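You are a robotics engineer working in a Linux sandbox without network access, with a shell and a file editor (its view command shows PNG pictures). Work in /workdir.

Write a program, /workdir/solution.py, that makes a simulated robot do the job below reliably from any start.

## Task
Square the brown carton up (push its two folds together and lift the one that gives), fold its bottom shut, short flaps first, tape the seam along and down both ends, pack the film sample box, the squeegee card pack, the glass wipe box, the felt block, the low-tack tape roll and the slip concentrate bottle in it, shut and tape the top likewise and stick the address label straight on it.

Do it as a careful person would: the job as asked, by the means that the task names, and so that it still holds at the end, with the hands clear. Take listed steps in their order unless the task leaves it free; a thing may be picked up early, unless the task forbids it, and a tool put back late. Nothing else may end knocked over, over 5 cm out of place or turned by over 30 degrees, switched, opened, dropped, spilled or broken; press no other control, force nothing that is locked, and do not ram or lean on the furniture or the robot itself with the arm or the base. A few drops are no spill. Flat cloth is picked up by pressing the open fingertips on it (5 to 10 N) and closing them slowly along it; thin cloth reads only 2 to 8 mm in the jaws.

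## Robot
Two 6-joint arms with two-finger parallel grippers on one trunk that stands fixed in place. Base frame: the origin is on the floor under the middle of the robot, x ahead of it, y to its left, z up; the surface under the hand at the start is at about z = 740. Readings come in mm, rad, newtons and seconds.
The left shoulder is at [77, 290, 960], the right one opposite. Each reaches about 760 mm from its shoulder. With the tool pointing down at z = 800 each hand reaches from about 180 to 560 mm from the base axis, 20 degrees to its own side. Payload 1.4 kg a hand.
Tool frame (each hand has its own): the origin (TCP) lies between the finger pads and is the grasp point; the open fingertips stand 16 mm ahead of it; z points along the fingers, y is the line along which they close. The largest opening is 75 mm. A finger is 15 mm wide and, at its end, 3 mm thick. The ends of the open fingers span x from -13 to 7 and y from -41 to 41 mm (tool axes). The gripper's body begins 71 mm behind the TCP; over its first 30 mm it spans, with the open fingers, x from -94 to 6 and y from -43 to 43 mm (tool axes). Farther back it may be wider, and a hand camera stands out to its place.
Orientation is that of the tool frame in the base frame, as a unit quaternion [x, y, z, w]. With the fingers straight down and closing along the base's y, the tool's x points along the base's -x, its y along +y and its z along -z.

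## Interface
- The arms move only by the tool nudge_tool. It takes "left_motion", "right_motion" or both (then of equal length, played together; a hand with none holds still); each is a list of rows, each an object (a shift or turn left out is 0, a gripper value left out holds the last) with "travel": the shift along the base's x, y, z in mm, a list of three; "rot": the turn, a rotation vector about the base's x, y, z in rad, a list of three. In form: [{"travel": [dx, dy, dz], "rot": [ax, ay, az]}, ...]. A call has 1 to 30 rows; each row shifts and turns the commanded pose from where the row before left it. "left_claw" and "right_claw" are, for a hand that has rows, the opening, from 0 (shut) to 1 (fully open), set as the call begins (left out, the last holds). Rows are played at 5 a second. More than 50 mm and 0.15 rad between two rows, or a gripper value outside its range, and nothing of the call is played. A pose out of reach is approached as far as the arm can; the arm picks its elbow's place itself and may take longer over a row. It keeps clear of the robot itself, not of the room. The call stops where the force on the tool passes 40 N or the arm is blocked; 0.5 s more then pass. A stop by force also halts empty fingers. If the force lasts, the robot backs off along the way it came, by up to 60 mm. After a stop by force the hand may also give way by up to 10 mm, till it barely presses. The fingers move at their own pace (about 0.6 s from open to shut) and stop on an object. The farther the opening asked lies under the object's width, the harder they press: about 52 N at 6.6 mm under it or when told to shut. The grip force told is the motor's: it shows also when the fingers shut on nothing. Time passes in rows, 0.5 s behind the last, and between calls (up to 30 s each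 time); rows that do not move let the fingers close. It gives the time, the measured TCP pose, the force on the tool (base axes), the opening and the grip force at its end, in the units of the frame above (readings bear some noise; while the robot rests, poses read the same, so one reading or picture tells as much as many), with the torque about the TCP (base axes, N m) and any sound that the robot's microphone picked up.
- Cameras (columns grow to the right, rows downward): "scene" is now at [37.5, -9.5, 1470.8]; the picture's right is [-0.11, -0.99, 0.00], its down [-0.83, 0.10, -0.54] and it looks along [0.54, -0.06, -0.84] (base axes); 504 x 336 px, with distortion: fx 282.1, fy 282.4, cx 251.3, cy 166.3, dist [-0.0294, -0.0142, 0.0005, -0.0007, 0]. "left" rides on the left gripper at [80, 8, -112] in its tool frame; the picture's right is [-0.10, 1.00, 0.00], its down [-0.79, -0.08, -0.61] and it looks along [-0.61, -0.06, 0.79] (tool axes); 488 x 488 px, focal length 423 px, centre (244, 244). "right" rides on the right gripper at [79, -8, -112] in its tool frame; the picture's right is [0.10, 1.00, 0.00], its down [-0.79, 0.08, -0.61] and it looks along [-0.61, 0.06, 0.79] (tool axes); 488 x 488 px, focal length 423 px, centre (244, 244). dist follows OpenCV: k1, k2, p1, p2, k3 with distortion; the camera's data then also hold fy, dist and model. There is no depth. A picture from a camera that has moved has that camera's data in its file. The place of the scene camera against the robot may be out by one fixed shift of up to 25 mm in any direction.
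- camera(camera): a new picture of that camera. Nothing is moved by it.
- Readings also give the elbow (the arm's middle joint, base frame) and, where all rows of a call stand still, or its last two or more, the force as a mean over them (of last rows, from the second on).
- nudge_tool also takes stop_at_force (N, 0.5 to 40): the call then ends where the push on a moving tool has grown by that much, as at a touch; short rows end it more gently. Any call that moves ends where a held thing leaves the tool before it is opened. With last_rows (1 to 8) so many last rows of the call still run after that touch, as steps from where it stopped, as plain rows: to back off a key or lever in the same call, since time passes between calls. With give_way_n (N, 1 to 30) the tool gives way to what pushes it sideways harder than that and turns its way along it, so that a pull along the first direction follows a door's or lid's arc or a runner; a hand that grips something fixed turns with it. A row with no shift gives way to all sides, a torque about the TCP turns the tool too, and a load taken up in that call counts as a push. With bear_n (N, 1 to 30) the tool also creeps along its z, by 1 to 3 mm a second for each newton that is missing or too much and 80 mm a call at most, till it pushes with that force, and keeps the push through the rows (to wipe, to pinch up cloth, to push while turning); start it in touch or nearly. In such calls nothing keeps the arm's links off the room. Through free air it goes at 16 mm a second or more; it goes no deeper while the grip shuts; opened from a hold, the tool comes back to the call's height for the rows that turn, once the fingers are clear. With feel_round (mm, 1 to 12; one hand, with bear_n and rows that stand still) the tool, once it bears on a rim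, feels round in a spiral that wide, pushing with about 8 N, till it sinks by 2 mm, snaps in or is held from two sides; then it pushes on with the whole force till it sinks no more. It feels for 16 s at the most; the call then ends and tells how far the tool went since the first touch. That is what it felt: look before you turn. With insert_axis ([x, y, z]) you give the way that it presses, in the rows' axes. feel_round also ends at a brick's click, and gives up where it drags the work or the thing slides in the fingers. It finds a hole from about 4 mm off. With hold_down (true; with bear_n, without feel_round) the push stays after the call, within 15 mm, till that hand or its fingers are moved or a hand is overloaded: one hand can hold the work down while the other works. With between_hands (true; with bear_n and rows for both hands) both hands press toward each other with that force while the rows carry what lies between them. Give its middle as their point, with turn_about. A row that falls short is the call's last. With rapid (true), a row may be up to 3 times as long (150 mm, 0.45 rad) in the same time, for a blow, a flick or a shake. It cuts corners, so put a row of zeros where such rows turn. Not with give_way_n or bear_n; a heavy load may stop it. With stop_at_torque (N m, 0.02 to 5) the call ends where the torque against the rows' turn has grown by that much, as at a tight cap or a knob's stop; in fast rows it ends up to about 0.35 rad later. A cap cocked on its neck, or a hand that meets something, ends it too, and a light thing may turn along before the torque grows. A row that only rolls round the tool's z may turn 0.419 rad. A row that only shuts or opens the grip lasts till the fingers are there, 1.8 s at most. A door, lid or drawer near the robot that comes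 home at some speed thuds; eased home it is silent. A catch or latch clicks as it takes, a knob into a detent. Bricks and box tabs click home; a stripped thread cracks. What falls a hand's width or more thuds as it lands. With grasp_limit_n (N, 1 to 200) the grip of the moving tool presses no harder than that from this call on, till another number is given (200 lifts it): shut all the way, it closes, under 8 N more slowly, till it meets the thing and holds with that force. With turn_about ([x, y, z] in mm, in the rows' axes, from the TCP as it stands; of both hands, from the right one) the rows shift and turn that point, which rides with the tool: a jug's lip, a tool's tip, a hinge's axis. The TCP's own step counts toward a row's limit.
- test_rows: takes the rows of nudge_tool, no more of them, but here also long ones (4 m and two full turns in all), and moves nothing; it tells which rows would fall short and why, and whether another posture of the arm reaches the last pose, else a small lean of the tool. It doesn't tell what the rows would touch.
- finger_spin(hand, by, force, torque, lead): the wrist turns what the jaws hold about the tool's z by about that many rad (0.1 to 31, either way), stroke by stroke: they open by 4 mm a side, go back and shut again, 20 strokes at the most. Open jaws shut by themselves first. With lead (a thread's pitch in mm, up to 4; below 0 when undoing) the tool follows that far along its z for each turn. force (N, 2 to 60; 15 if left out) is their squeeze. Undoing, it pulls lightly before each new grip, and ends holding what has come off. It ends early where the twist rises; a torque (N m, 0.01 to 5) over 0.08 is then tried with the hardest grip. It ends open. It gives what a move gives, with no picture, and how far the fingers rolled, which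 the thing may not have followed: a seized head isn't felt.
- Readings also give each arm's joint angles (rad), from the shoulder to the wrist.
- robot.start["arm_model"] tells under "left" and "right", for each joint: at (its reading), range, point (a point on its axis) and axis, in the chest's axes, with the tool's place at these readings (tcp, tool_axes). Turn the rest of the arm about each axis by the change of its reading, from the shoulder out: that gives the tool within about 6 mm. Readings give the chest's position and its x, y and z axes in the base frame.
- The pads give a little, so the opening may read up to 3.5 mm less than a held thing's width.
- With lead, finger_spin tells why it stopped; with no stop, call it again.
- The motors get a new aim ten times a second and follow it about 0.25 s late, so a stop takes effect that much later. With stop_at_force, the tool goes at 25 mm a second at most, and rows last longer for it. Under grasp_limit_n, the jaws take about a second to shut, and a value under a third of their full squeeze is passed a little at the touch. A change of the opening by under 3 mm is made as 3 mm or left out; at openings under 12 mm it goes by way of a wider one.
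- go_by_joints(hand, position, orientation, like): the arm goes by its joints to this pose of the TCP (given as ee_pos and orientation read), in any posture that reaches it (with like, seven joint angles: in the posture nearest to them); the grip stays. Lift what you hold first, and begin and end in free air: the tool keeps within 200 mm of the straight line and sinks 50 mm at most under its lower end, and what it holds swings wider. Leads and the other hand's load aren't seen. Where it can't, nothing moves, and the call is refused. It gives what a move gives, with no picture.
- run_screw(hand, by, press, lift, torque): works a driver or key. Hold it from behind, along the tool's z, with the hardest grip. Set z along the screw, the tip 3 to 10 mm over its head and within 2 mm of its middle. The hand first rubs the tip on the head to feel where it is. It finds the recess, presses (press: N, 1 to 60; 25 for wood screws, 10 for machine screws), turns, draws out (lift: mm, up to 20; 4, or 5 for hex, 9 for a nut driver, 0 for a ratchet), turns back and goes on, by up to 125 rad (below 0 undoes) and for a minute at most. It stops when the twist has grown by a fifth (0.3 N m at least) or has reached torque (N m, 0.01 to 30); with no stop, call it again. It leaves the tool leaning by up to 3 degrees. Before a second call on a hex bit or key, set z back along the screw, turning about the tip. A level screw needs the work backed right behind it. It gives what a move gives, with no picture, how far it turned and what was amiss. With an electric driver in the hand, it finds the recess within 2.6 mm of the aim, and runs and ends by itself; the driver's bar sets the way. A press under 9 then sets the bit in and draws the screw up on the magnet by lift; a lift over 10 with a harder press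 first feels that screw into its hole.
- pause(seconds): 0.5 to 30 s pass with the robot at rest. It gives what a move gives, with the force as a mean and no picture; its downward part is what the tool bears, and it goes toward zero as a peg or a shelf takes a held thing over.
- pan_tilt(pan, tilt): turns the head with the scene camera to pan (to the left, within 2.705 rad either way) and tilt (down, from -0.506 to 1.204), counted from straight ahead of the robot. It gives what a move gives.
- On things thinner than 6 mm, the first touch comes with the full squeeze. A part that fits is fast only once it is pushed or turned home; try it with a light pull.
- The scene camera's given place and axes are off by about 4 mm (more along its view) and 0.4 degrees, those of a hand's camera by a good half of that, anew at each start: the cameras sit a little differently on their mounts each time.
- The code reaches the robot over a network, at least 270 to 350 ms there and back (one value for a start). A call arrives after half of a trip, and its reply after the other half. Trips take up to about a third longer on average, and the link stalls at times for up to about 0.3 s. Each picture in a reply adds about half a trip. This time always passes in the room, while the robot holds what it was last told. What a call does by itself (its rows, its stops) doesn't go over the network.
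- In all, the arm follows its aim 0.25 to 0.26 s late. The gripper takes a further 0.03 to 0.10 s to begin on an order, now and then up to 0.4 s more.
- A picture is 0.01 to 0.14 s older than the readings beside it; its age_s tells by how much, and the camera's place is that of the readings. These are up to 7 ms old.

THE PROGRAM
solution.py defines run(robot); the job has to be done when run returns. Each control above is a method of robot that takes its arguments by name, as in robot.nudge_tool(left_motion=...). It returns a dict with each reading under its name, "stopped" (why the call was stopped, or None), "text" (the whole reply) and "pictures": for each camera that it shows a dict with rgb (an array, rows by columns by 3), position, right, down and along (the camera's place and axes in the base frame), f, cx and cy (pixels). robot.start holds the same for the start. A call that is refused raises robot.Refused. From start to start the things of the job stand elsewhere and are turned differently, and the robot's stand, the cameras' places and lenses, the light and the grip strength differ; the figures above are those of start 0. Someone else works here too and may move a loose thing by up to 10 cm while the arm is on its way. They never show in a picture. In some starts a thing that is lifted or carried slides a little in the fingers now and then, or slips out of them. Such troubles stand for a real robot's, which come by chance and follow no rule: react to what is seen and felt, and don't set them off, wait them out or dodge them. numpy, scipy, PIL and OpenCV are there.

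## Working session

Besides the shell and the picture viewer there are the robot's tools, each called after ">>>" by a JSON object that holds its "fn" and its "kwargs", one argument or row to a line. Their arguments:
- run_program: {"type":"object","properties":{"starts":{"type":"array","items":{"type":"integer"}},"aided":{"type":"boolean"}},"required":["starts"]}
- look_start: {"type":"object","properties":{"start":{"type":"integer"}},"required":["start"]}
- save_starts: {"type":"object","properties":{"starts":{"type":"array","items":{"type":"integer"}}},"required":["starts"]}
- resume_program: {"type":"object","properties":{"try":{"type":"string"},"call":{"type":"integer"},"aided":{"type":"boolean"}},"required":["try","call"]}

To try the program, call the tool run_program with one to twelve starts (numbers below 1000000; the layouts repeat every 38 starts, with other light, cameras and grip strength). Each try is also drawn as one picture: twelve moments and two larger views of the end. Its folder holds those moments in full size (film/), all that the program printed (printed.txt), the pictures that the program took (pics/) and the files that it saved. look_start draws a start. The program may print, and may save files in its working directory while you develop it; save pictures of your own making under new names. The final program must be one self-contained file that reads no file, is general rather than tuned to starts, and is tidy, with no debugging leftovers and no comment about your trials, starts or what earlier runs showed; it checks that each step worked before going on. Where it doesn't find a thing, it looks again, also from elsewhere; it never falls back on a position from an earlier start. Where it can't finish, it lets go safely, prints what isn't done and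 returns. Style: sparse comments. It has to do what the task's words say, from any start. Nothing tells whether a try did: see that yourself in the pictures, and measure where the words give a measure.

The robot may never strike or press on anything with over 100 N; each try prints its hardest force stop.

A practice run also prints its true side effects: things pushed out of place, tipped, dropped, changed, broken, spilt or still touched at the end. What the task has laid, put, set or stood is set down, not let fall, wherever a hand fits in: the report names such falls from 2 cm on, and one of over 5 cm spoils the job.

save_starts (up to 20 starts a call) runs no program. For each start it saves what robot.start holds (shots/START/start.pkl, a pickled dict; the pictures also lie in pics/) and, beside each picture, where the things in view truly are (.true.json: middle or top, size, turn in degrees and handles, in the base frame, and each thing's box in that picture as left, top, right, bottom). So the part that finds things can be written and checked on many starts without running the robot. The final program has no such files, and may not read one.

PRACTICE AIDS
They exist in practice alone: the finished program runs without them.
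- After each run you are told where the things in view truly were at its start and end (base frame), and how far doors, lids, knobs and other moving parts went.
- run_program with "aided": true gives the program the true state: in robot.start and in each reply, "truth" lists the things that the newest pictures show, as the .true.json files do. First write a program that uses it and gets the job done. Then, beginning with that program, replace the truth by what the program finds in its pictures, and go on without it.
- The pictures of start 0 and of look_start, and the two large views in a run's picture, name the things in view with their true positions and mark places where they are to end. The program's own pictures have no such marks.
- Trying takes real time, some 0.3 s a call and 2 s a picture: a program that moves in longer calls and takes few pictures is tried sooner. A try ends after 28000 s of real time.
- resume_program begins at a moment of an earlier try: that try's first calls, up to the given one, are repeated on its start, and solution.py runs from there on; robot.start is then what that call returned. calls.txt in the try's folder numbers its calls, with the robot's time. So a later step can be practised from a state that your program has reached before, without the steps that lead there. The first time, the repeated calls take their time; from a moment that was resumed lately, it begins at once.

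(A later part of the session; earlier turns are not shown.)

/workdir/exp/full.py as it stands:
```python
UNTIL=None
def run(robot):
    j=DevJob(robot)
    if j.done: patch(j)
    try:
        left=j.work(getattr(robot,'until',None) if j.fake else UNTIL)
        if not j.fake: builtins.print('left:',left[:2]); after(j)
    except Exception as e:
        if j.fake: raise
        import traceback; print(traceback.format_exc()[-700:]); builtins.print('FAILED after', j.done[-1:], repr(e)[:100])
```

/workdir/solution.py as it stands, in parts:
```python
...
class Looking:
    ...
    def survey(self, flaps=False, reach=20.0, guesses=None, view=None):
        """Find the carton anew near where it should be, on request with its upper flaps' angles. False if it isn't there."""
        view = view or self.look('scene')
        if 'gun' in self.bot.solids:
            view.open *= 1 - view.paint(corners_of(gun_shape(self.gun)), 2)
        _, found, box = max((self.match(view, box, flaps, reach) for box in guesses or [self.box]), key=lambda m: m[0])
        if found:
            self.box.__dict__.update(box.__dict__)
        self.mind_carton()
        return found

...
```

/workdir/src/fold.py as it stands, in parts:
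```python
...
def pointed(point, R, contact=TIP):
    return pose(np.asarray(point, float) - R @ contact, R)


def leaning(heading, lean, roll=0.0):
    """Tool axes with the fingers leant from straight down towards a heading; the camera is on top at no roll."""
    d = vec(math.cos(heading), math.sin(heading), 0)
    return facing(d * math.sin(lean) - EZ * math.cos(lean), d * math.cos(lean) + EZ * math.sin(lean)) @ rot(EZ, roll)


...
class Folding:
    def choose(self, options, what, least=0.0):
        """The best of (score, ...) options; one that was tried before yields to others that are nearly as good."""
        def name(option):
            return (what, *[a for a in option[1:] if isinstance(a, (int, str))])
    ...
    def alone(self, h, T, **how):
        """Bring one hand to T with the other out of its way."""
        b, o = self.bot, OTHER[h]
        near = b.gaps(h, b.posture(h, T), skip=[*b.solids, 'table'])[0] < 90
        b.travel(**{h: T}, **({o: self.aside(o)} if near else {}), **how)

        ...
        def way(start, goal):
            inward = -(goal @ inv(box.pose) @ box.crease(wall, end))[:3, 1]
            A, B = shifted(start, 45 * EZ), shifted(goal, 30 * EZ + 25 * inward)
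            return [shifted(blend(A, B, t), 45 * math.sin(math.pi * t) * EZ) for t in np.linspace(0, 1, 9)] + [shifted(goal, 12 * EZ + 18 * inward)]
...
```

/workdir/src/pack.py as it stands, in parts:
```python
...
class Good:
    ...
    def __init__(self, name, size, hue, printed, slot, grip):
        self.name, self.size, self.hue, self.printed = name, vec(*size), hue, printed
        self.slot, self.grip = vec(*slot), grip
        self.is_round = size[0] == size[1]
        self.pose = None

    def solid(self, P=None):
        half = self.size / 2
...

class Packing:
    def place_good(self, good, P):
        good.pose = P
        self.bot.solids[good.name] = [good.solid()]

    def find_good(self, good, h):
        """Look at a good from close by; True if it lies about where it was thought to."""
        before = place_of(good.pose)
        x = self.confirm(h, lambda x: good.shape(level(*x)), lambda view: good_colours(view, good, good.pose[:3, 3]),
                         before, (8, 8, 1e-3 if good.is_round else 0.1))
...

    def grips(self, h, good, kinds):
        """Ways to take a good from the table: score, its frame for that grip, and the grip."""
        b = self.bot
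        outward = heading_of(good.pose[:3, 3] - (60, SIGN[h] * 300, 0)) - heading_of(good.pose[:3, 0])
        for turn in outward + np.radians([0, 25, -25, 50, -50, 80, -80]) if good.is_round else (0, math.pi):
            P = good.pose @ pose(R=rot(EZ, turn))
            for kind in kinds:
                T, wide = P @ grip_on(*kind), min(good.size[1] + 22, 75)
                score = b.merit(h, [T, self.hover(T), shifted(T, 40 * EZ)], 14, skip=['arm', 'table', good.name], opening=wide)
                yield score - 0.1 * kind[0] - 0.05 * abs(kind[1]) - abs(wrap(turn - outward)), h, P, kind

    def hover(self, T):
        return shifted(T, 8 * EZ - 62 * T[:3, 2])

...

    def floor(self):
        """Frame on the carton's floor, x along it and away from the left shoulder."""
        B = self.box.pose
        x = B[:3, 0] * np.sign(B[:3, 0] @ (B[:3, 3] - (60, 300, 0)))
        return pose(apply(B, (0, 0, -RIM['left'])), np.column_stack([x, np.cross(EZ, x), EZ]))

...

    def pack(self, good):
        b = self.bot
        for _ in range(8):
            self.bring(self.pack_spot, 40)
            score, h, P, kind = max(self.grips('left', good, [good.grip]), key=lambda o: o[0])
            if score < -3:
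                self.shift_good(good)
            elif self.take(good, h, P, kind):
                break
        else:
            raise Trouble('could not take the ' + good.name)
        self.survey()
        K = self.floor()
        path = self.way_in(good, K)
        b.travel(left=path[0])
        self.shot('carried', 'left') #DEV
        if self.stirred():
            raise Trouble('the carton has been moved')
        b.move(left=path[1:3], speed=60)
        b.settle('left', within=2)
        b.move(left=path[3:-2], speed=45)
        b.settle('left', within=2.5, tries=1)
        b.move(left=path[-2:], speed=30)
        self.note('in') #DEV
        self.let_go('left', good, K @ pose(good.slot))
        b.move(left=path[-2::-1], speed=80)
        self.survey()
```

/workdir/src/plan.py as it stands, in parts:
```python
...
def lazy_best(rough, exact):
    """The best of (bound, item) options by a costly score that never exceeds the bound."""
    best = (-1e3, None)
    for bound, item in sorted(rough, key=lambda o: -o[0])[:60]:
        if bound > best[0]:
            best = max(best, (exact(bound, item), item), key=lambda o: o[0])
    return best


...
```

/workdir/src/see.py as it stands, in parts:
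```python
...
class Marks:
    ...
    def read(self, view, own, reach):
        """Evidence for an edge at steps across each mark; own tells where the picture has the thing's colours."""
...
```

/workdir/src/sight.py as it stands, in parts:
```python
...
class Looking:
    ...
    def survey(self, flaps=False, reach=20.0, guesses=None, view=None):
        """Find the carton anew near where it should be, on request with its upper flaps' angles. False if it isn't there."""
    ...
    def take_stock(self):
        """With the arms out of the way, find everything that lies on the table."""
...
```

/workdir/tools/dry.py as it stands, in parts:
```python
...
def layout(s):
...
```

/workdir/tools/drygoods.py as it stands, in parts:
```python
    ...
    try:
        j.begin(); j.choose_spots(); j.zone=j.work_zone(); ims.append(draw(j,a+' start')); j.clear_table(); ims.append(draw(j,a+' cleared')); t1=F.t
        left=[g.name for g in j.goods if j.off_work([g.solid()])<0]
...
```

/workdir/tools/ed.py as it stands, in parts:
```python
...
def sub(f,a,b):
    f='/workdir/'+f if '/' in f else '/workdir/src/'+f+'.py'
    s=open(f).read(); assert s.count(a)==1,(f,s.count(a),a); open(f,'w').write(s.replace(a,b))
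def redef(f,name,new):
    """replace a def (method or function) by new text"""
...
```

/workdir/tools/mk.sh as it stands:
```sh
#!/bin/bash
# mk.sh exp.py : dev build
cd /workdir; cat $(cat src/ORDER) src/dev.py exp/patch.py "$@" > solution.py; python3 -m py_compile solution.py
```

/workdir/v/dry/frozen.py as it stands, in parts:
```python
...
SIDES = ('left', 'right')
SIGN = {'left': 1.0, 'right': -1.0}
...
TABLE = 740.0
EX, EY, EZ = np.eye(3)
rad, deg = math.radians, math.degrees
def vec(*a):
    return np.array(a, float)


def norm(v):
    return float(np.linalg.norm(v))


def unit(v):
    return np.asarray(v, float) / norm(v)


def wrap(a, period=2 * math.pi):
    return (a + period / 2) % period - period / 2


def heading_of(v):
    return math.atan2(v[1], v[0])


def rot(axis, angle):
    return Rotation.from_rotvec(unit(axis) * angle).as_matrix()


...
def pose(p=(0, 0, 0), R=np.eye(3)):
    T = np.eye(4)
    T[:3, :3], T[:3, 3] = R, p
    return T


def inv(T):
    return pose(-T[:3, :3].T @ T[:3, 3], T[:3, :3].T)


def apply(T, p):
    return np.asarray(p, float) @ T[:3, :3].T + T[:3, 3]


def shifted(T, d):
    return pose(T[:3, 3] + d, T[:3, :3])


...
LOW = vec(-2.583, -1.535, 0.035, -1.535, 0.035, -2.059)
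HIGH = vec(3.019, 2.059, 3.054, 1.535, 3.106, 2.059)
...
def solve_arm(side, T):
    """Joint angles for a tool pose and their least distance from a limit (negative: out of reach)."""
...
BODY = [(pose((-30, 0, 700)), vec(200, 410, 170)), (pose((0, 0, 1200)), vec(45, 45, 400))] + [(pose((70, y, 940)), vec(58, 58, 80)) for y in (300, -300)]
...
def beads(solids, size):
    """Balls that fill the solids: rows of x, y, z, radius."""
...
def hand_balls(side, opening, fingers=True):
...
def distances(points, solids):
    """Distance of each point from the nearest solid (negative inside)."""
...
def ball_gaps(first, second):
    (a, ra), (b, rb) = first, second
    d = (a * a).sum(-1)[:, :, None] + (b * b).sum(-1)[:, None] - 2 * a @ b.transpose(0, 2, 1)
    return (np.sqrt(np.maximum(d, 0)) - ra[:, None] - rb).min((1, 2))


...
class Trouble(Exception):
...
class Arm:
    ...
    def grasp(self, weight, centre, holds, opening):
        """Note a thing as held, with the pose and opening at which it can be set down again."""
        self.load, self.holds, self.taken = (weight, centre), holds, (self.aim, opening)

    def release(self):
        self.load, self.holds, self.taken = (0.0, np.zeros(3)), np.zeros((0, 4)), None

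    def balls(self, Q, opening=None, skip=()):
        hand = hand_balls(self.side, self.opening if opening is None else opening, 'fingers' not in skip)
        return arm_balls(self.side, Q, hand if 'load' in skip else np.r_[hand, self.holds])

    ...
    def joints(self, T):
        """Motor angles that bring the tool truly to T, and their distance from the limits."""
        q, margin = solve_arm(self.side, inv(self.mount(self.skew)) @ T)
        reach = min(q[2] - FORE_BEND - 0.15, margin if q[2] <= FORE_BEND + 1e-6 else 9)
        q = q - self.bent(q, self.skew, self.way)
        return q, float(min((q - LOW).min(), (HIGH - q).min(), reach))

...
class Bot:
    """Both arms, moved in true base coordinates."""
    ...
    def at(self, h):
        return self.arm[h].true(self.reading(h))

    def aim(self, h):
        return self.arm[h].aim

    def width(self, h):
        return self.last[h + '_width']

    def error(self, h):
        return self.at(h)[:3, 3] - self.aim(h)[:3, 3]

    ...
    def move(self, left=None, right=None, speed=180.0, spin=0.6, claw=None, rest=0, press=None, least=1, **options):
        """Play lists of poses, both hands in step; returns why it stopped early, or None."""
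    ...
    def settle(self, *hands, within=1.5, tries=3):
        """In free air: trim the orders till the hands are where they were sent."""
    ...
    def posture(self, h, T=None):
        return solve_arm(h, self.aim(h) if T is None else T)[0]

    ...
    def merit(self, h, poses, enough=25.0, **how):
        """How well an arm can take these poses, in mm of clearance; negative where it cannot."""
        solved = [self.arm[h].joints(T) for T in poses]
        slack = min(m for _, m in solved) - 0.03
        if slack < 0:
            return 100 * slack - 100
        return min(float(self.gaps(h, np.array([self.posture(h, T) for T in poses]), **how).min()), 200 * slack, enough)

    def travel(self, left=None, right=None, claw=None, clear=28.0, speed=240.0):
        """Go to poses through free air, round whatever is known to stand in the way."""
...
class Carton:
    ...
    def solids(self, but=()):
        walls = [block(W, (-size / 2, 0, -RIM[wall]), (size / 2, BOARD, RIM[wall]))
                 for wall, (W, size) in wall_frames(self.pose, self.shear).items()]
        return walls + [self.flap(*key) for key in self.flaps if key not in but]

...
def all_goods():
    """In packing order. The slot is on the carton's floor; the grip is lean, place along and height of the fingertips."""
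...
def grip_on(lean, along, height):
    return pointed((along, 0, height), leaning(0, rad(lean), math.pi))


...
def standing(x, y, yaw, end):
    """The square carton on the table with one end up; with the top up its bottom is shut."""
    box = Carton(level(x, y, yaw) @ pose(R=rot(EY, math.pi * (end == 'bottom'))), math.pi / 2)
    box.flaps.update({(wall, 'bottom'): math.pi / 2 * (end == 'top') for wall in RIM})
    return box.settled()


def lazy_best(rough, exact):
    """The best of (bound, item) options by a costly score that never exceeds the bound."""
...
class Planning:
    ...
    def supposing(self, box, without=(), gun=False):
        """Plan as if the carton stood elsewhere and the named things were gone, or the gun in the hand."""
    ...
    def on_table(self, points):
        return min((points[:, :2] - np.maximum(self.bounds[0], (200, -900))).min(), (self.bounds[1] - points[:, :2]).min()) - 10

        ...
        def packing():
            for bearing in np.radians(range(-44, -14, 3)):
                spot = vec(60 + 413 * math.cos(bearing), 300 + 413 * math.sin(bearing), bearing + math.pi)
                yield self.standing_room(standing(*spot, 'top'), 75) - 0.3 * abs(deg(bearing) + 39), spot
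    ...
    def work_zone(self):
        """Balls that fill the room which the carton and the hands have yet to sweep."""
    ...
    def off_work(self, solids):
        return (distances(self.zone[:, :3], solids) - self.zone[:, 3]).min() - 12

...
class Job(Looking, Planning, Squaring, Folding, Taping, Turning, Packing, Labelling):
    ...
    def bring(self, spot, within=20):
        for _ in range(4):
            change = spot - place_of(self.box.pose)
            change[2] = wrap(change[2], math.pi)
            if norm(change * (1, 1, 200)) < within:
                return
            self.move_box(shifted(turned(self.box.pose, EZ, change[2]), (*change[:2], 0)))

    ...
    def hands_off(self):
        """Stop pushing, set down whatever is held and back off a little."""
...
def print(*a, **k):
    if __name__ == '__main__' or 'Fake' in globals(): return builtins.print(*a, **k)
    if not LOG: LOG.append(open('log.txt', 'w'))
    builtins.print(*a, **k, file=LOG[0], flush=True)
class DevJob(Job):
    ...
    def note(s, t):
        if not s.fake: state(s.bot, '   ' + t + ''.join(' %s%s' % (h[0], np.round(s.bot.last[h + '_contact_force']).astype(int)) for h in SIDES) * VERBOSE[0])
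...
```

View /workdir/v/a.png

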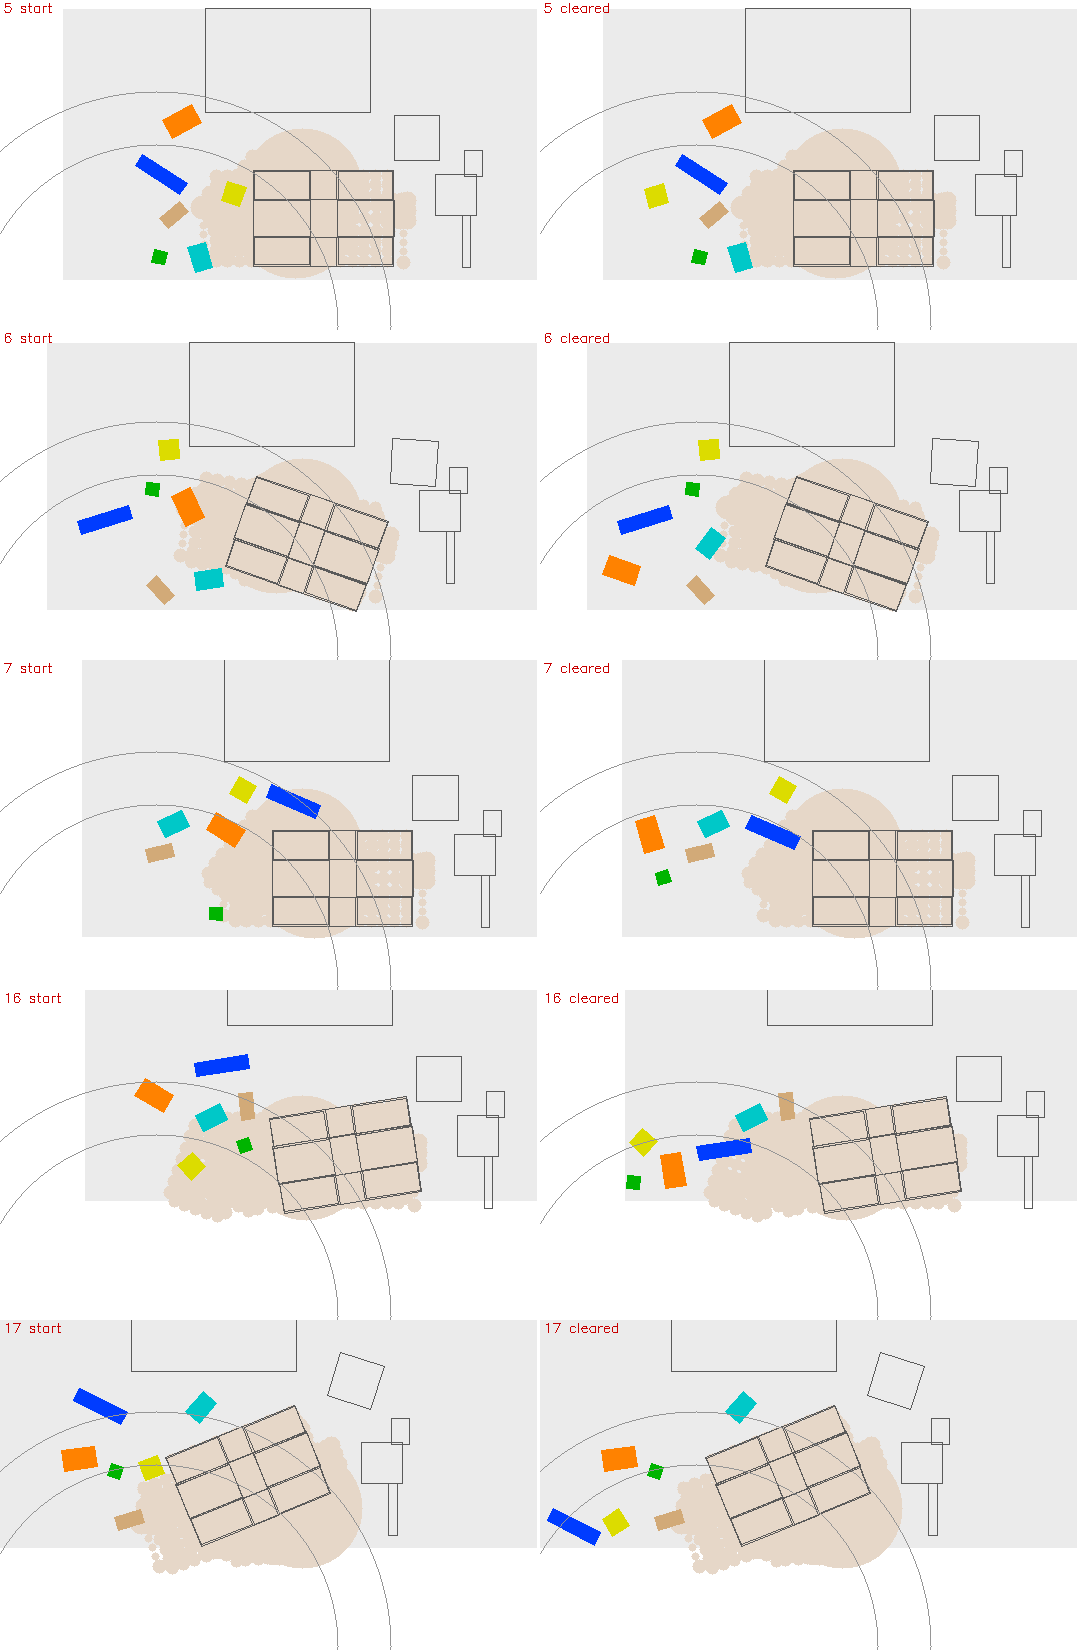

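View /workdir/v/b.png

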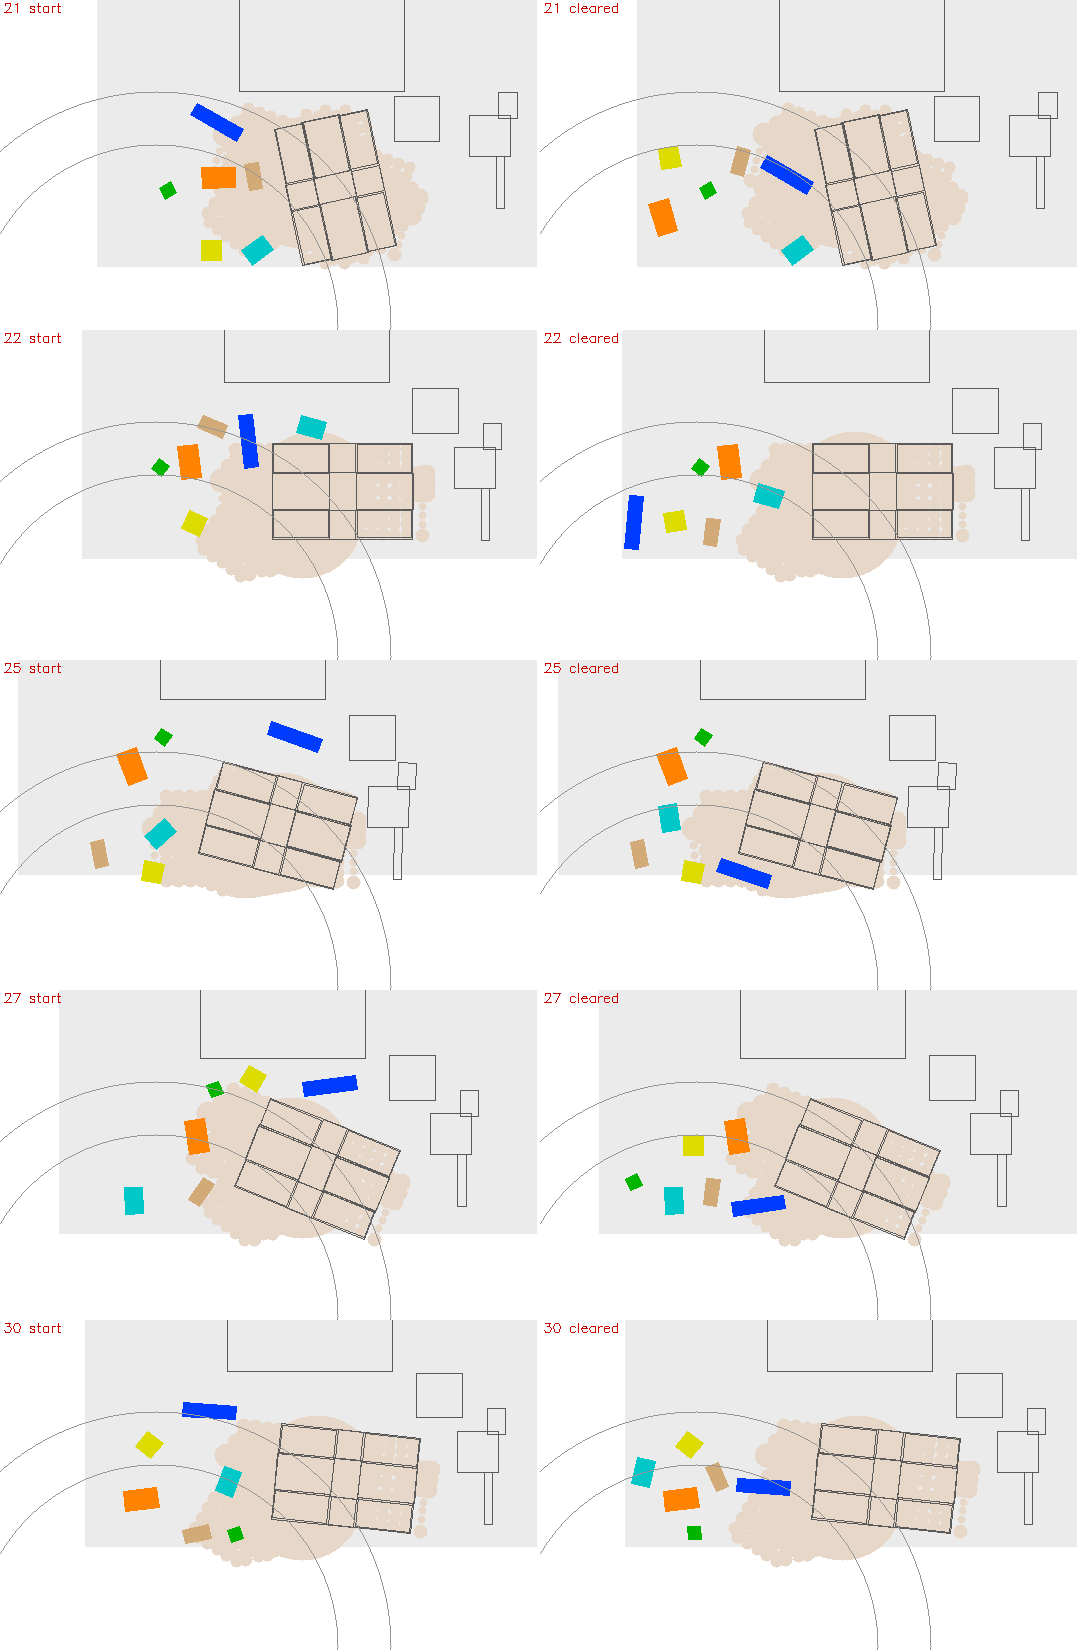

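```bash
cd /workdir; cat src/room.py | sed -n 1,95p | grep -v '^$'; sed -n '/^LOW/,$p' src/geom.py | grep -v '^$' | head -62
```

```text
# ---------------------------------------------------------------- keeping clear
BODY = [(pose((-30, 0, 700)), vec(200, 410, 170)), (pose((0, 0, 1200)), vec(45, 45, 400))] + [(pose((70, y, 940)), vec(58, 58, 80)) for y in (300, -300)]
REACH = vec(450, 450, 350, 220, 190, 110)
def block(T, low, high):
    """A solid box given by two corners in the frame T."""
    low, high = np.asarray(low, float), np.asarray(high, float)
    return T @ pose((low + high) / 2), abs(high - low) / 2
def beads(solids, size):
    """Balls that fill the solids: rows of x, y, z, radius."""
    out = []
    for T, half in solids:
        n = np.maximum(1, np.round(2 * half / size)).astype(int)
        cells = np.stack(np.meshgrid(*[(2 * np.arange(k) + 1) / k - 1 for k in n]), -1).reshape(-1, 3) * half
        out += [np.c_[apply(T, cells), np.full(len(cells), 0.8 * norm(half / n))]]
    return np.concatenate(out)
def hand_balls(side, opening, fingers=True):
    w, c = opening / 2, 8 * SIGN[side]
    balls = [(-44, 0, -135, 32), (-44, 0, -105, 33), (5, c, -122, 11), (30, c, -120, 11), (55, c, -118, 11), (86, c, -118, 19)]
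    for s in (-1, 1):
        balls += [(x, 24 * s, -72, 25) for x in (-72, -44, -16)] + [(x, s * (w + 12), -52, 17) for x in (-72, -40, -8)]
        balls += [(-8, s * (w + 6), -27, 15), (-32, s * (w + 4), -31, 11), (-6, s * (w + 1), -6, 10), (0, s * w, 10, 6)] * fingers
    return np.array(balls, float)
def arm_balls(side, Q, tool):
    """Centres and radii of the balls that stand for an arm, for many postures at once."""
    s = SIGN[side]
    q = np.atleast_2d(Q).T[..., None]
    r = np.cos(q[0]) * EX - s * np.sin(q[0]) * EY
    t = s * np.sin(q[0]) * EX + np.cos(q[0]) * EY
    def along(a):
        return r * np.sin(a) + EZ * np.cos(a)
    shoulder = vec(60, s * 300, 960) + 20 * r
    elbow = shoulder + UPPER * along(q[1])
    knee = elbow + 60 * along(q[1] + q[2] - math.pi / 2)
    wrist = elbow + FORE * along(q[1] + q[2] - FORE_BEND)
    a, yaw, roll = q[1] + q[2] + q[3], s * (q[4] - math.pi / 2), -s * q[5]
    link, back = along(a), along(a - math.pi / 2)
    palm = wrist + WRIST * link
    across, z = t * np.cos(yaw) - link * np.sin(yaw), link * np.cos(yaw) + t * np.sin(yaw)
    axes = np.stack([across * np.sin(roll) - back * np.cos(roll), across * np.cos(roll) + back * np.sin(roll), z], 1)
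    links = [(shoulder + (elbow - shoulder) * k, 42) for k in (0.5, 0.75)] + [(elbow, 48), (knee, 42)]
    links += [(knee + (wrist - knee) * k, 33) for k in (0.2, 0.4, 0.6, 0.8, 1)]
    links += [((wrist + palm) / 2, 33), (palm, 35), (palm + 45 * back, 32), (palm + 72 * back, 33)]
    centres = np.concatenate([np.stack([p for p, _ in links], 1), palm[:, None] + (tool[:, :3] + TOOL) @ axes], 1)
    return centres, np.r_[[k for _, k in links], tool[:, 3]]
def distances(points, solids):
    """Distance of each point from the nearest solid (negative inside)."""
    best = np.full(points.shape[:-1], 1e3)
    for T, half in solids:
        d = abs((points - T[:3, 3]) @ T[:3, :3]) - half
        best = np.minimum(best, np.sqrt((np.maximum(d, 0) ** 2).sum(-1)) + np.minimum(d.max(-1), 0))
    return best
def ball_gaps(first, second):
    (a, ra), (b, rb) = first, second
    d = (a * a).sum(-1)[:, :, None] + (b * b).sum(-1)[:, None] - 2 * a @ b.transpose(0, 2, 1)
    return (np.sqrt(np.maximum(d, 0)) - ra[:, None] - rb).min((1, 2))
def line(a, b, step=18.0):
    return np.linspace(a, b, 2 + int(norm((b - a) * REACH) / step))
def find_way(start, goal, free):
    """Joint-space corners of a path from start to goal on which free() holds, or None."""
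    def joins(a, b):
        return free(line(a, b)).all()
    if joins(start, goal):
        return [start, goal]
    rng = np.random.default_rng(1)
    trees = [([start], [-1]), ([goal], [-1])]
    def grow(tree, target):
        nodes, parents = tree
        k = int(np.argmin((((np.array(nodes) - target) * REACH) ** 2).sum(1)))
        steps = line(nodes[k], target)[:40]
        good = int(np.argmin(np.r_[free(steps), False])) - 1
        if good < 1:
            return False
        for i in [*range(6, good, 6), good]:
            nodes.append(steps[i])
LOW = vec(-2.583, -1.535, 0.035, -1.535, 0.035, -2.059)
HIGH = vec(3.019, 2.059, 3.054, 1.535, 3.106, 2.059)
def arm_points(side, q):
    """Shoulder, elbow, the two wrist points and the tool pose for six joint angles."""
    s = SIGN[side]
    r = vec(math.cos(q[0]), -s * math.sin(q[0]), 0)
    t = np.cross(EZ, r)
    def along(a):
        return r * math.sin(a) + EZ * math.cos(a)
    shoulder = vec(60, s * 300, 960) + 20 * r
    elbow = shoulder + UPPER * along(q[1])
    wrist = elbow + FORE * along(q[1] + q[2] - FORE_BEND)
    a = q[1] + q[2] + q[3]
    palm = wrist + WRIST * along(a)
    yaw_axis = along(a - math.pi / 2)
    R = rot(yaw_axis, s * (q[4] - math.pi / 2)) @ np.column_stack([-yaw_axis, t, along(a)]) @ rot(EZ, -s * q[5])
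    return shoulder, elbow, wrist, palm, pose(palm + R @ TOOL, R)
def solve_arm(side, T):
    """Joint angles for a tool pose and their least distance from a limit (negative: out of reach)."""
    s = SIGN[side]
    R = T[:3, :3]
    w = T[:3, 3] - R @ TOOL - vec(60, s * 300, 960)
    q0 = math.atan2(-s * w[1], w[0])
    r = vec(math.cos(q0), -s * math.sin(q0), 0)
    t = vec(-r[1], r[0], 0)
    z = R[:, 2]
    a = math.atan2(-(z @ r), -z[2]) + math.pi
    a = a - 2 * math.pi if a > 1.6 * math.pi else a
    q4 = math.pi / 2 + s * math.asin(np.clip(z @ t, -1, 1))
    u, v = w @ r - 20 - WRIST * math.sin(a), w[2] - WRIST * math.cos(a)
    c = (u * u + v * v - UPPER ** 2 - FORE ** 2) / (2 * UPPER * FORE)
    bend = math.acos(np.clip(c, -1, 1))
    q1 = math.atan2(u, v) - math.atan2(FORE * math.sin(bend), UPPER + FORE * math.cos(bend))
    q2 = bend + FORE_BEND
    x0 = r * math.cos(a) - EZ * math.sin(a)
    q5 = -s * math.atan2(-(R[:, 1] @ x0), R[:, 0] @ x0)
    q = vec(q0, q1, q2, a - q1 - q2, q4, q5)
    margin = min((q - LOW).min(), (HIGH - q).min(), bend - 0.15 if c < 1 else 0.85 - c)
    return q, float(margin)
```

```bash
cd /workdir; cat > /tmp/t.py <<'E'
import sys
exec(open('/workdir/tools/lib.py').read())
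class R: start=pickle.load(open('/workdir/shots/15/start.pkl','rb'))
b=Bot(R); g=all_goods()[0]
def why(T):
    q,m=b.arm['left'].joints(T)
    if m<0.03: return 'J%d'%np.argmin(np.minimum(q-LOW,HIGH-q))
    c,r=b.arm['left'].balls(b.posture('left',T),70); d=(distances(c[:,2:],BODY)-r[2:])[0]; e=ball_gaps((c[:,:2],r[:2]),(c[:,9:],r[9:]))[0]
    return 'b%d(%d)'%(d.min()-5,d.argmin()+2) if d.min()-5<min(e,10) else 's%d'%e if e<10 else 'ok'
for r in (180,200,220,250,280):
  for rel in (0,45,90,110):
    o=[]
    for lean in (-20,-10,0,15):
        T=pose(vec(60,300,740)+r*rot(EZ,-0.3)@EX,rot(EZ,-0.3+rad(rel)))@grip_on(lean,0,9)
        o.append(why(T)+'/'+why(shifted(T,8*EZ-62*T[:3,2])))
    print(r,rel,*['%-20s'%a for a in o])
E
python3 /tmp/t.py
```

```text
180 0 ok/ok                b2(18)/ok            b-11(18)/b0(18)      b-37(18)/b-45(18)   
180 45 ok/ok                b2(18)/ok            b-10(18)/ok          b-37(18)/b0(34)     
180 90 b4(34)/ok            b0(34)/b7(34)        b-2(34)/b3(34)       b-7(34)/b-4(34)     
180 110 b-11(32)/b-12(32)    b-11(32)/b-11(32)    b-10(32)/b-1(32)     b-9(32)/J5          
200 0 ok/ok                ok/ok                b-10(18)/ok          b-37(18)/b-26(18)   
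200 45 ok/ok                ok/ok                b-10(18)/ok          b-37(18)/ok         
200 90 ok/ok                ok/ok                ok/ok                ok/ok               
200 110 b7(32)/b6(32)        b8(32)/b7(32)        b8(32)/ok            b9(32)/ok           
220 0 ok/ok                ok/ok                b0(18)/ok            b-33(18)/b-7(18)    
220 45 ok/ok                ok/ok                b0(18)/ok            b-31(18)/ok         
220 90 ok/ok                ok/ok                ok/ok                ok/ok               
220 110 ok/ok                ok/ok                ok/ok                ok/ok               
250 0 ok/ok                ok/ok                ok/ok                b-5(18)/ok          
250 45 ok/ok                ok/ok                ok/ok                b-3(18)/ok          
250 90 ok/ok                ok/ok                ok/ok                ok/ok               
250 110 ok/ok                ok/ok                ok/ok                ok/ok               
280 0 ok/ok                ok/ok                ok/ok                ok/ok               
280 45 ok/ok                ok/ok                ok/ok                ok/ok               
280 90 ok/ok                ok/ok                ok/ok                ok/ok               
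280 110 ok/ok                ok/ok                ok/ok                ok/ok               
```

```bash
cd /workdir; cat > /tmp/t.py <<'E'
import sys
sys.argv=sys.argv[:1]
exec(open('/workdir/tools/dry.py').read())
for g in all_goods():
    o=[]
    for s in range(38):
        c=layout(s)[g.name]; p=vec(*c['centre'][:2])-(60,300); r=norm(p); rel=0 if g.is_round else abs(deg(wrap(rad(c['yaw'])-math.atan2(p[1],p[0]),math.pi)))
        if r>600 or r<220: o.append('%d:%d/%d'%(s,r,rel))
    print(g.name[:5],*o)
for lean,hh in ((42,9),(48,9),(42,24),(52,40),(60,46),(66,50)):
    print(lean,hh,max(r for r in range(400,800,5) if solve_arm('left',pose((60+r,300,740))@grip_on(lean,0,hh))[1]>0.04),end='; ')
E
python3 /tmp/t.py
```

```text
glass 5:215/49 17:640/30 22:728/71 29:644/66 34:670/58 36:643/74
low-t 1:675/0 27:675/0
squee 2:645/87 3:651/8 4:633/87 9:620/28 20:600/31 32:608/49 35:200/72
film  0:616/30 2:620/11 4:627/18 7:605/76 16:682/66 17:649/49 22:616/29 25:751/80 27:759/45 30:635/81 35:648/44
felt  0:672/84 6:175/47 14:201/58 16:602/28 22:622/80 31:215/68
slip  5:183/0 11:629/0 15:637/0 25:657/0 27:617/0
42 9 670; 48 9 690; 42 24 670; 52 40 705; 60 46 730; 66 50 745; 
```

```bash
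cd /workdir; python3 - <<'E'
s=open('src/pack.py').read()
a=s.index('    def grips(self, h, good, kinds):'); b=s.index('    def floor(self):')
new='''    def waiting(self):
        return [good for good in self.goods if good.name not in self.done]

    def besides(self, *names):
        return [solid for name, group in self.bot.solids.items() if name not in names for solid in group]

    def best_grip(self, good, kinds=None, G=None):
        """How best to take a good that lies at G with the left hand: a score, its frame for that grip, and the grip."""
        G, best = good.pose if G is None else G, (-100, None, None)
        outward = heading_of(G[:3, 3] - foot('left')) - heading_of(G[:3, 0])
        turns = outward + np.radians([0, 25, -25, 50, -50, 80, -80]) if good.is_round else (0, math.pi)
        for turn, kind in itertools.product(turns, kinds or good.grips()):
            P = G @ pose(R=rot(EZ, turn))
            T, cost = P @ grip_on(*kind), 0.1 * abs(kind[0]) + 0.05 * abs(kind[1]) + abs(wrap(turn - outward))
            if 14 - cost > best[0] and solve_arm('left', T)[1] > -0.03:
                score = self.bot.merit('left', [T, hover(T), shifted(T, 40 * EZ)], 14, skip=['arm', 'table', good.name], opening=good.wide)
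                best = max(best, (score - cost, P, kind), key=first)
        return best

    def take(self, good, P, kind):
        """Grasp and lift a good; False if it has been moved meanwhile or is not in the fingers."""
        b, grip = self.bot, grip_on(*kind)
        self.alone('left', hover(P @ grip), claw={'left': good.wide})
        b.settle('left', within=2)
        before = good.pose
        if not self.find_good(good, 'left'):
            return False
        T = good.pose @ inv(before) @ P @ grip
        b.move(left=shifted(T, (good.size[2] + 8 - kind[2]) * EZ), speed=80)
        b.settle('left', within=2, tries=2)
        stop = b.move(left=T, speed=50)
        if not stop and norm(b.error('left')) < 9:
            b.settle('left', within=2.5, tries=1)
            b.move(claw={'left': 0}, rest=4, grasp_limit_n=25)
        self.note('gripped w%.1f' % b.width('left')) #DEV
        if abs(b.width('left') - good.size[1] + 1.5) > 5:
            b.move(claw={'left': good.wide}, rest=2, grasp_limit_n=200)
            b.move(left=[shifted(T, (good.size[2] + 8 - kind[2]) * EZ), hover(T)], speed=90)
            return False
        del b.solids[good.name]
        b.arm['left'].grasp(0.6, np.zeros(3), beads([good.solid(inv(grip))], 18), good.wide)
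        b.move(left=shifted(T, 40 * EZ), speed=90)
        return True

    def let_go(self, good, P):
        self.bot.arm['left'].release()
        self.bot.move(claw={'left': good.size[1] + 8}, rest=2, grasp_limit_n=200)
        self.place_good(good, P)

    def access(self, good):
        """Balls that fill the room which the hand needs at a good."""
        with self.supposing(self.box, [other.name for other in self.goods]):
            _, P, kind = self.best_grip(good)
        hand = hand_balls('left', good.wide)
        return np.zeros((0, 4)) if P is None else np.c_[apply(P @ grip_on(*kind), hand[:, :3]), hand[:, 3]]

    def free_spots(self, good):
        """Places on the table for a good, out of the carton's way and if possible out of the way to the other goods."""
        others = self.besides(good.name)
        needed = np.concatenate([self.zone] + [self.access(other) for other in self.waiting() if other is not good])
        for reach, bearing, turn in itertools.product(range(270, 640, 30), range(-27, 75, 6), (0, 30, -30)):
            P = pose(foot('left') + reach * rot(EZ, rad(bearing)) @ EX, rot(EZ, rad(bearing + turn)))
            solid = good.solid(P)
            points = beads([solid], 18)[:, :3]
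            room = min(distances(points, others).min() - 28, self.on_table(points), 20)
            if room > 0 and self.off_work([solid]) > 6:
                hindrance = np.clip(8 - (distances(needed[:, :3], [solid]) - needed[:, 3]).min(), 0, 25)
                yield room - 0.6 * hindrance - 0.05 * abs(turn), P

    def lane(self, good):
        """Places on the table along which a good can slide to where the left hand can take it."""
        start, origin = good.pose[:3, 3], np.array((20, 12))
        grid = start + 20.0 * np.stack(np.meshgrid(np.arange(-20, 12), np.arange(-12, 32), [0], indexing='ij'), -1)[:, :, 0]
        body = grid[:, :, None] + beads([good.solid()], 20)[:, :3] - start
        room = distances(body, self.besides(good.name)).min(-1) - 10
        fixed = distances(body, self.besides(*[other.name for other in self.goods])).min(-1) - 10
        reach = [np.linalg.norm(grid - foot(h), axis=-1) for h in SIDES]
        edge = np.minimum(body[..., :2] - self.bounds[0], self.bounds[1] - body[..., :2]).min((-1, -2))
        toll = 1 + np.clip(25 - room, 0, 40) ** 2 / 60 + 30 * (np.minimum(*reach) > 725)
        toll[(fixed < min(5, fixed[tuple(origin)] - 1)) | (edge < min(15, edge[tuple(origin)] - 1))] = 1e4
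        cost, steps = np.full(toll.shape, 1e4), np.hypot(*np.mgrid[-1:2, -1:2])
        cost[tuple(origin)] = 0
        for _ in range(70):
            cost = np.minimum(cost, ndimage.grey_erosion(cost, structure=-steps, mode='nearest') + toll)
        ends = np.argwhere((cost < 1e4) & (cost > 4) & (room > 18) & (reach[0] < 620))
        for cell in sorted(ends, key=lambda cell: cost[tuple(cell)])[:150]:
            if min(self.best_grip(good, G=shifted(good.pose, (grid[tuple(cell)] - start) + 15 * EX * k))[0] for k in (0, 1)) > 3:
                cost, cells = np.pad(cost, 1, constant_values=1e5), []
                while (cell != origin).any():
                    cells.insert(0, grid[tuple(cell)])
                    cell = cell + np.unravel_index(np.argmin(cost[cell[0]:cell[0] + 3, cell[1]:cell[1] + 3] + steps), (3, 3)) - 1
                return cells
        return []

    def drags(self, good):
        """Ways to draw a good along its lane with a fingertip on its top; they lose a point for each place left out."""
        b, lane = self.bot, self.lane(good) if good.size[2] < good.size[0] else []
        for h, lean, roll, veer in itertools.product(SIDES, (35, 48, 60, 15), (180, 120, -120), (0, 20, -20)) if lane else []:
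            onward = unit(lane[min(2, len(lane) - 1)] - good.pose[:3, 3])
            top = (good.size[2] + 3) * EZ - onward * (19 if good.is_round else 0.2 * good.size[1])
            T, *path = (pointed(spot + top, leaning(heading_of(spot - foot(h)) + rad(veer), rad(lean), rad(roll))) for spot in [good.pose[:3, 3], *lane])
            if b.merit(h, [T, shifted(T, 35 * EZ)], skip=['arm', good.name], opening=0) > 2:
                path = list(itertools.takewhile(lambda U: b.merit(h, [U], skip=['arm', good.name], opening=0) > 0, path))
                if path:
                    yield len(path) - len(lane) - 3 * (h == 'right') - 0.01 * (abs(lean - 35) + abs(veer)), h, lean, roll, T, path

    def drag(self, good):
        b = self.bot
        h, _, _, T, path = self.choose(self.drags(good), 'reach the ' + good.name, -40)
        self.alone(h, shifted(T, 35 * EZ), claw={h: 0})
        before = good.pose[:3, 3]
        if not self.find_good(good, h):
            return
        off = good.pose[:3, 3] - before
        b.move(**{h: shifted(T, off + 12 * EZ)}, speed=60)
        b.settle(h)
        b.move(**{h: shifted(T, off)}, speed=30)
        b.move(press={h: -4.5 * EZ}, least=3)
        for k in range(0, len(path), 3):
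            stop = b.move(**{h: [shifted(U, off * 0.7 ** (k + i)) for i, U in enumerate(path[k:k + 3])]}, speed=50)
            self.note('dragged') #DEV
            if stop or b.error(h)[2] < -12 or norm(b.error(h)) > 25:
                break
        self.place_good(good, shifted(good.pose, (b.at(h)[:3, 3] - T[:3, 3] - off) * (1, 1, 0)))
        b.move(press={h: np.zeros(3)}, least=2)
        b.move(**{h: shifted(b.aim(h), 35 * EZ)}, speed=80)
        self.find_good(good, h)

    def obstacle(self, good):
        """Another good that can be taken and without which this one could be."""
        for other in self.waiting():
            with self.supposing(self.box, [other.name]):
                if self.best_grip(good)[0] > 0 and self.best_grip(other)[0] > -6:
                    return other
        return None

    def shift_good(self, good, ready):
        """One step towards having a good on a free spot; ready is how much it counts that it lies well for packing."""
        b = self.bot
        score, P, kind = self.best_grip(good)
        if score < -6:
            other = self.obstacle(good)
            return self.shift_good(other, 15) if other else self.drag(good)
        grip = grip_on(*kind)

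        def rated(bound, Q):
            room = b.merit('left', [Q @ grip, hover(Q @ grip)], skip=['arm', 'table', good.name], opening=good.wide)
            return -100 if room < 2 else bound + 0.5 * min(room - 15, 0) - ready * (self.best_grip(good, [good.grip], Q)[0] < 2)
        spots = [(room - ready * (solve_arm('left', Q @ grip_on(*good.grip))[1] < 0.05) + 5e-4 * good.grip[0] * norm(Q[:3, 3] - foot('left')), Q)
                 for room, Q in self.free_spots(good) if solve_arm('left', Q @ grip)[1] > 0.05]
        Q, = self.choose([lazy_best(spots, rated)], 'put the %s down' % good.name, -50)
        if self.take(good, P, kind):
            b.travel(left=shifted(Q @ grip, 40 * EZ))
            b.move(left=shifted(Q @ grip, 12 * EZ), speed=80)
            b.settle('left', within=2, tries=1)
            b.move(left=Q @ grip, speed=30)
            self.let_go(good, Q)
            b.move(left=hover(Q @ grip), speed=100)

'''
s=s[:a]+new+s[b:]
s=s.replace('''        self.pose = None

''','''        self.wide = min(size[1] + 22, 75)
        self.pose = None

    def grips(self):
        length, _, height = self.size
        low = itertools.product((0, -10, -20, 20, 32, 42, 48), [0] if length < 80 else [0, -0.25 * length], [max(7, height / 3)])
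        return [self.grip, *low] + [(56, 0, 42)] * int(height > 60)

''')
s=s.replace('''class Packing:
''','''def hover(T):
    return shifted(T, 8 * EZ - 62 * T[:3, 2])


class Packing:
''')
a=s.index('    def pack(self, good):'); b=s.index("        self.survey()\n        K = self.floor()")
s=s[:a]+'''    def pack(self, good):
        b = self.bot
        for _ in range(10):
            self.bring(self.pack_spot, 40)
            self.zone = beads(self.box.solids(), 30)
            score, P, kind = self.best_grip(good, [good.grip])
            if score < -3:
                self.shift_good(good, 100)
            elif self.take(good, P, kind):
                break
        else:
            raise Trouble('could not take the ' + good.name)
'''+s[b:]
s=s.replace("self.let_go('left', good, K @ pose(good.slot))","self.let_go(good, K @ pose(good.slot))").replace("(B[:3, 3] - (60, 300, 0))","(B[:3, 3] - foot('left'))")
open('src/pack.py','w').write(s)
E
tools/e <<'E'
redef('plan','clear_table','''def within_reach(self, good):
    """Whether the left hand could get at a good with the carton standing ready to be packed."""
    with self.supposing(standing(*self.pack_spot, 'top'), [other.name for other in self.goods]):
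        return self.best_grip(good)[0] > -4 or any(way[0] > -1 for way in self.drags(good))

def clear_table(self):
    """Move those goods aside that lie in the carton's way, or that the left hand could not get at later."""
    failed, fine = collections.Counter(), set()
    for _ in range(24):
        self.zone, amiss = self.work_zone(), []
        for good in self.waiting():
            if failed[good.name] < 3 and good.pose.tobytes() not in fine:
                if self.off_work([good.solid()]) > 0 and self.within_reach(good):
                    fine.add(good.pose.tobytes())
                else:
                    amiss.append((min(self.best_grip(good)[0], 0) + 0.02 * good.pose[1, 3] - 100 * failed[good.name], good))
        if not amiss:
            return
        good = max(amiss, key=first)[1]
        print('   clearing', good.name, good.pose[:2, 3]) #DEV
        try:
            self.shift_good(good, 15)
        except Trouble as why:
            print('   clearing failed:', why) #DEV
            self.hands_off()
            self.take_stock()
            failed[good.name] += 1
''')
sub('geom','''def arm_points(side, q):''','''def foot(side):
    """The spot at the table's level about which an arm swings."""
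    return vec(60, SIGN[side] * 300, TABLE)


def first(option):
    return option[0]


def arm_points(side, q):''')
E
grep -n "self.hover\|any_grip\|\bfirst\b" src/*.py | grep -v "key=first" | cut -c1-140; grep -n "TABLE =" src/*.py; cat tools/ed.py | head -30
```

```text
src/find.py:27:    """Pixels of the patches in a mask, the largest first."""
src/fold.py:79:            first = min(b.merit(h, [grip], skip=['carton', 'arm']), b.merit(h, [grip @ pose((0, 0, -55))], opening=60, skip=[
src/fold.py:80:            for cost, goal in goals if first > 0 else []:
src/fold.py:82:                score = min(first, b.merit(h, path + [goal @ held @ pose((0, 0, -40))], skip=['carton', 'arm']))
src/fold.py:190:    def fold_long(self, end, near, first, second):
src/fold.py:191:        """Fold both long flaps with the right hand, while the left pins the near short flap and then the first long one."""
src/fold.py:194:        *_, sweep, steps, pin = self.choose(self.long_ways(first, end, self.pins(near, end, first)), what, -8)
src/fold.py:202:            box.flaps.update({(first, end): rad(90), (near, end): rad(90)})
src/fold.py:204:            pin = self.choose(self.long_ways(second, end, self.pins(first, end, second), sweep), what, -8)[-1]
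src/fold.py:216:            box.flaps[first, end] = rad(52)
src/geom.py:95:def first(option):
src/job.py:95:            first, second = sorted(LONG, key=lambda w: box.crease(w, end)[0, 3])
src/job.py:96:            if min(angle[first], angle[second]) > 35:
src/job.py:98:            if angle[first] < 35 and angle[far] < 35:
src/job.py:100:            elif angle[first] < 35 and angle[far] < 72:
src/job.py:102:            elif angle[first] < 35 and angle[near] < 35:
src/job.py:105:                self.fold_long(end, near, first, second)
src/label.py:87:        """Lay the label in the fingers on the carton, its far end first."""
src/room.py:68:def ball_gaps(first, second):
src/room.py:69:    (a, ra), (b, rb) = first, second
src/see.py:49:    """For each ray how far along it the first solid is met, and the normal there."""
src/see.py:169:    """Slide each guess (x, y, ...) by up to reach mm to where its outline covers its colours best; the best come first."""
src/sight.py:155:            first = next(seen for k, name, seen in sightings if name == 'scene' and k == len(self.places) - 1)
src/sight.py:157:            if abs(twist(inv(first.relative) @ again.relative)[[0, 2, 4]] * (1, 1, 150)).max() > 2.0:
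src/sight.py:236:        """Find the carton after a step that may have left it in one of several ways, the likeliest first."""
src/tape.py:89:        """Get the gun into the hand ready for taping, turning it on the table first if need be."""
src/geom.py:14:TABLE = 740.0
import re
def sub(f,a,b):
    f='/workdir/'+f if '/' in f else '/workdir/src/'+f+'.py'
    s=open(f).read(); assert s.count(a)==1,(f,s.count(a),a); open(f,'w').write(s.replace(a,b))
def redef(f,name,new):
    """replace a def (method or function) by new text"""
    f='/workdir/src/'+f+'.py'; L=open(f).read().split('\n')
    k=[i for i,l in enumerate(L) if re.match(r'\s*def %s\('%name,l) and len(l)-len(l.lstrip())<=4]; assert len(k)==1,(name,k); k=k[0]; ind=len(L[k])-len(L[k].lstrip())
    e=k+1
    while e<len(L) and (not L[e].strip() or len(L[e])-len(L[e].lstrip())>ind): e+=1
    while not L[e-1].strip(): e-=1
    new=new.strip('\n').split('\n') if new.strip() else []
    if not new and e<len(L) and not L[e].strip(): e+=1
    open(f,'w').write('\n'.join(L[:k]+new+L[e:]))
```

```bash
cd /workdir; python3 - <<'E'
import re
s=open('tools/ed.py').read()
s=s.replace("    if not new and e<len(L)","    if new and ind and not new[0].startswith(' '): new=[' '*ind+l if l else l for l in new]\n    if not new and e<len(L)")
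open('tools/ed.py','w').write(s)
s=open('src/plan.py').read(); a=s.index('def within_reach'); s=s[:a]+'\n'.join('    '+l if l else l for l in s[a:].split('\n')); open('src/plan.py','w').write(s)
import glob
for f in glob.glob('src/*.py'):
    s=open(f).read(); t=s.replace('key=first','key=rating').replace('def first(option)','def rating(option)').replace('key=lambda o: o[0])','key=rating)').replace('key=lambda m: m[0])','key=rating)')
    if t!=s: open(f,'w').write(t)
E
tools/mk.sh exp/full.py; cat > tools/dgall.sh <<'E'
#!/bin/bash
cd /workdir; cp solution.py /tmp/dg_sol.py; printf '%s\n' "$@" | SOL=/tmp/dg_sol.py xargs -P ${P:-2} -I{} sh -c 'python3 tools/drygoods.py {} > v/dg/{}.txt 2>&1'; for a in "$@"; do tail -1 v/dg/$a.txt | cut -c1-150; done
E
chmod +x tools/dgall.sh; tools/dgall.sh 5 6 7 16 17 21 22 25 27 30
```

```text
RESULT 5 ok 108 calls 239 s cpu 14
RESULT 6 ok 98 calls 224 s cpu 13
RESULT 7 ok 117 calls 256 s cpu 15
RESULT 16 TROUBLE found no way to reach the film sample box 110 calls 216 s cpu 20
RESULT 17 ok 115 calls 254 s cpu 15
RESULT 21 INZONE ['film sample box'] 134 calls 282 s cpu 16
RESULT 22 ok 127 calls 276 s cpu 16
RESULT 25 ok 137 calls 292 s cpu 22
RESULT 27 ok 138 calls 295 s cpu 16
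RESULT 30 ok 106 calls 237 s cpu 14
```

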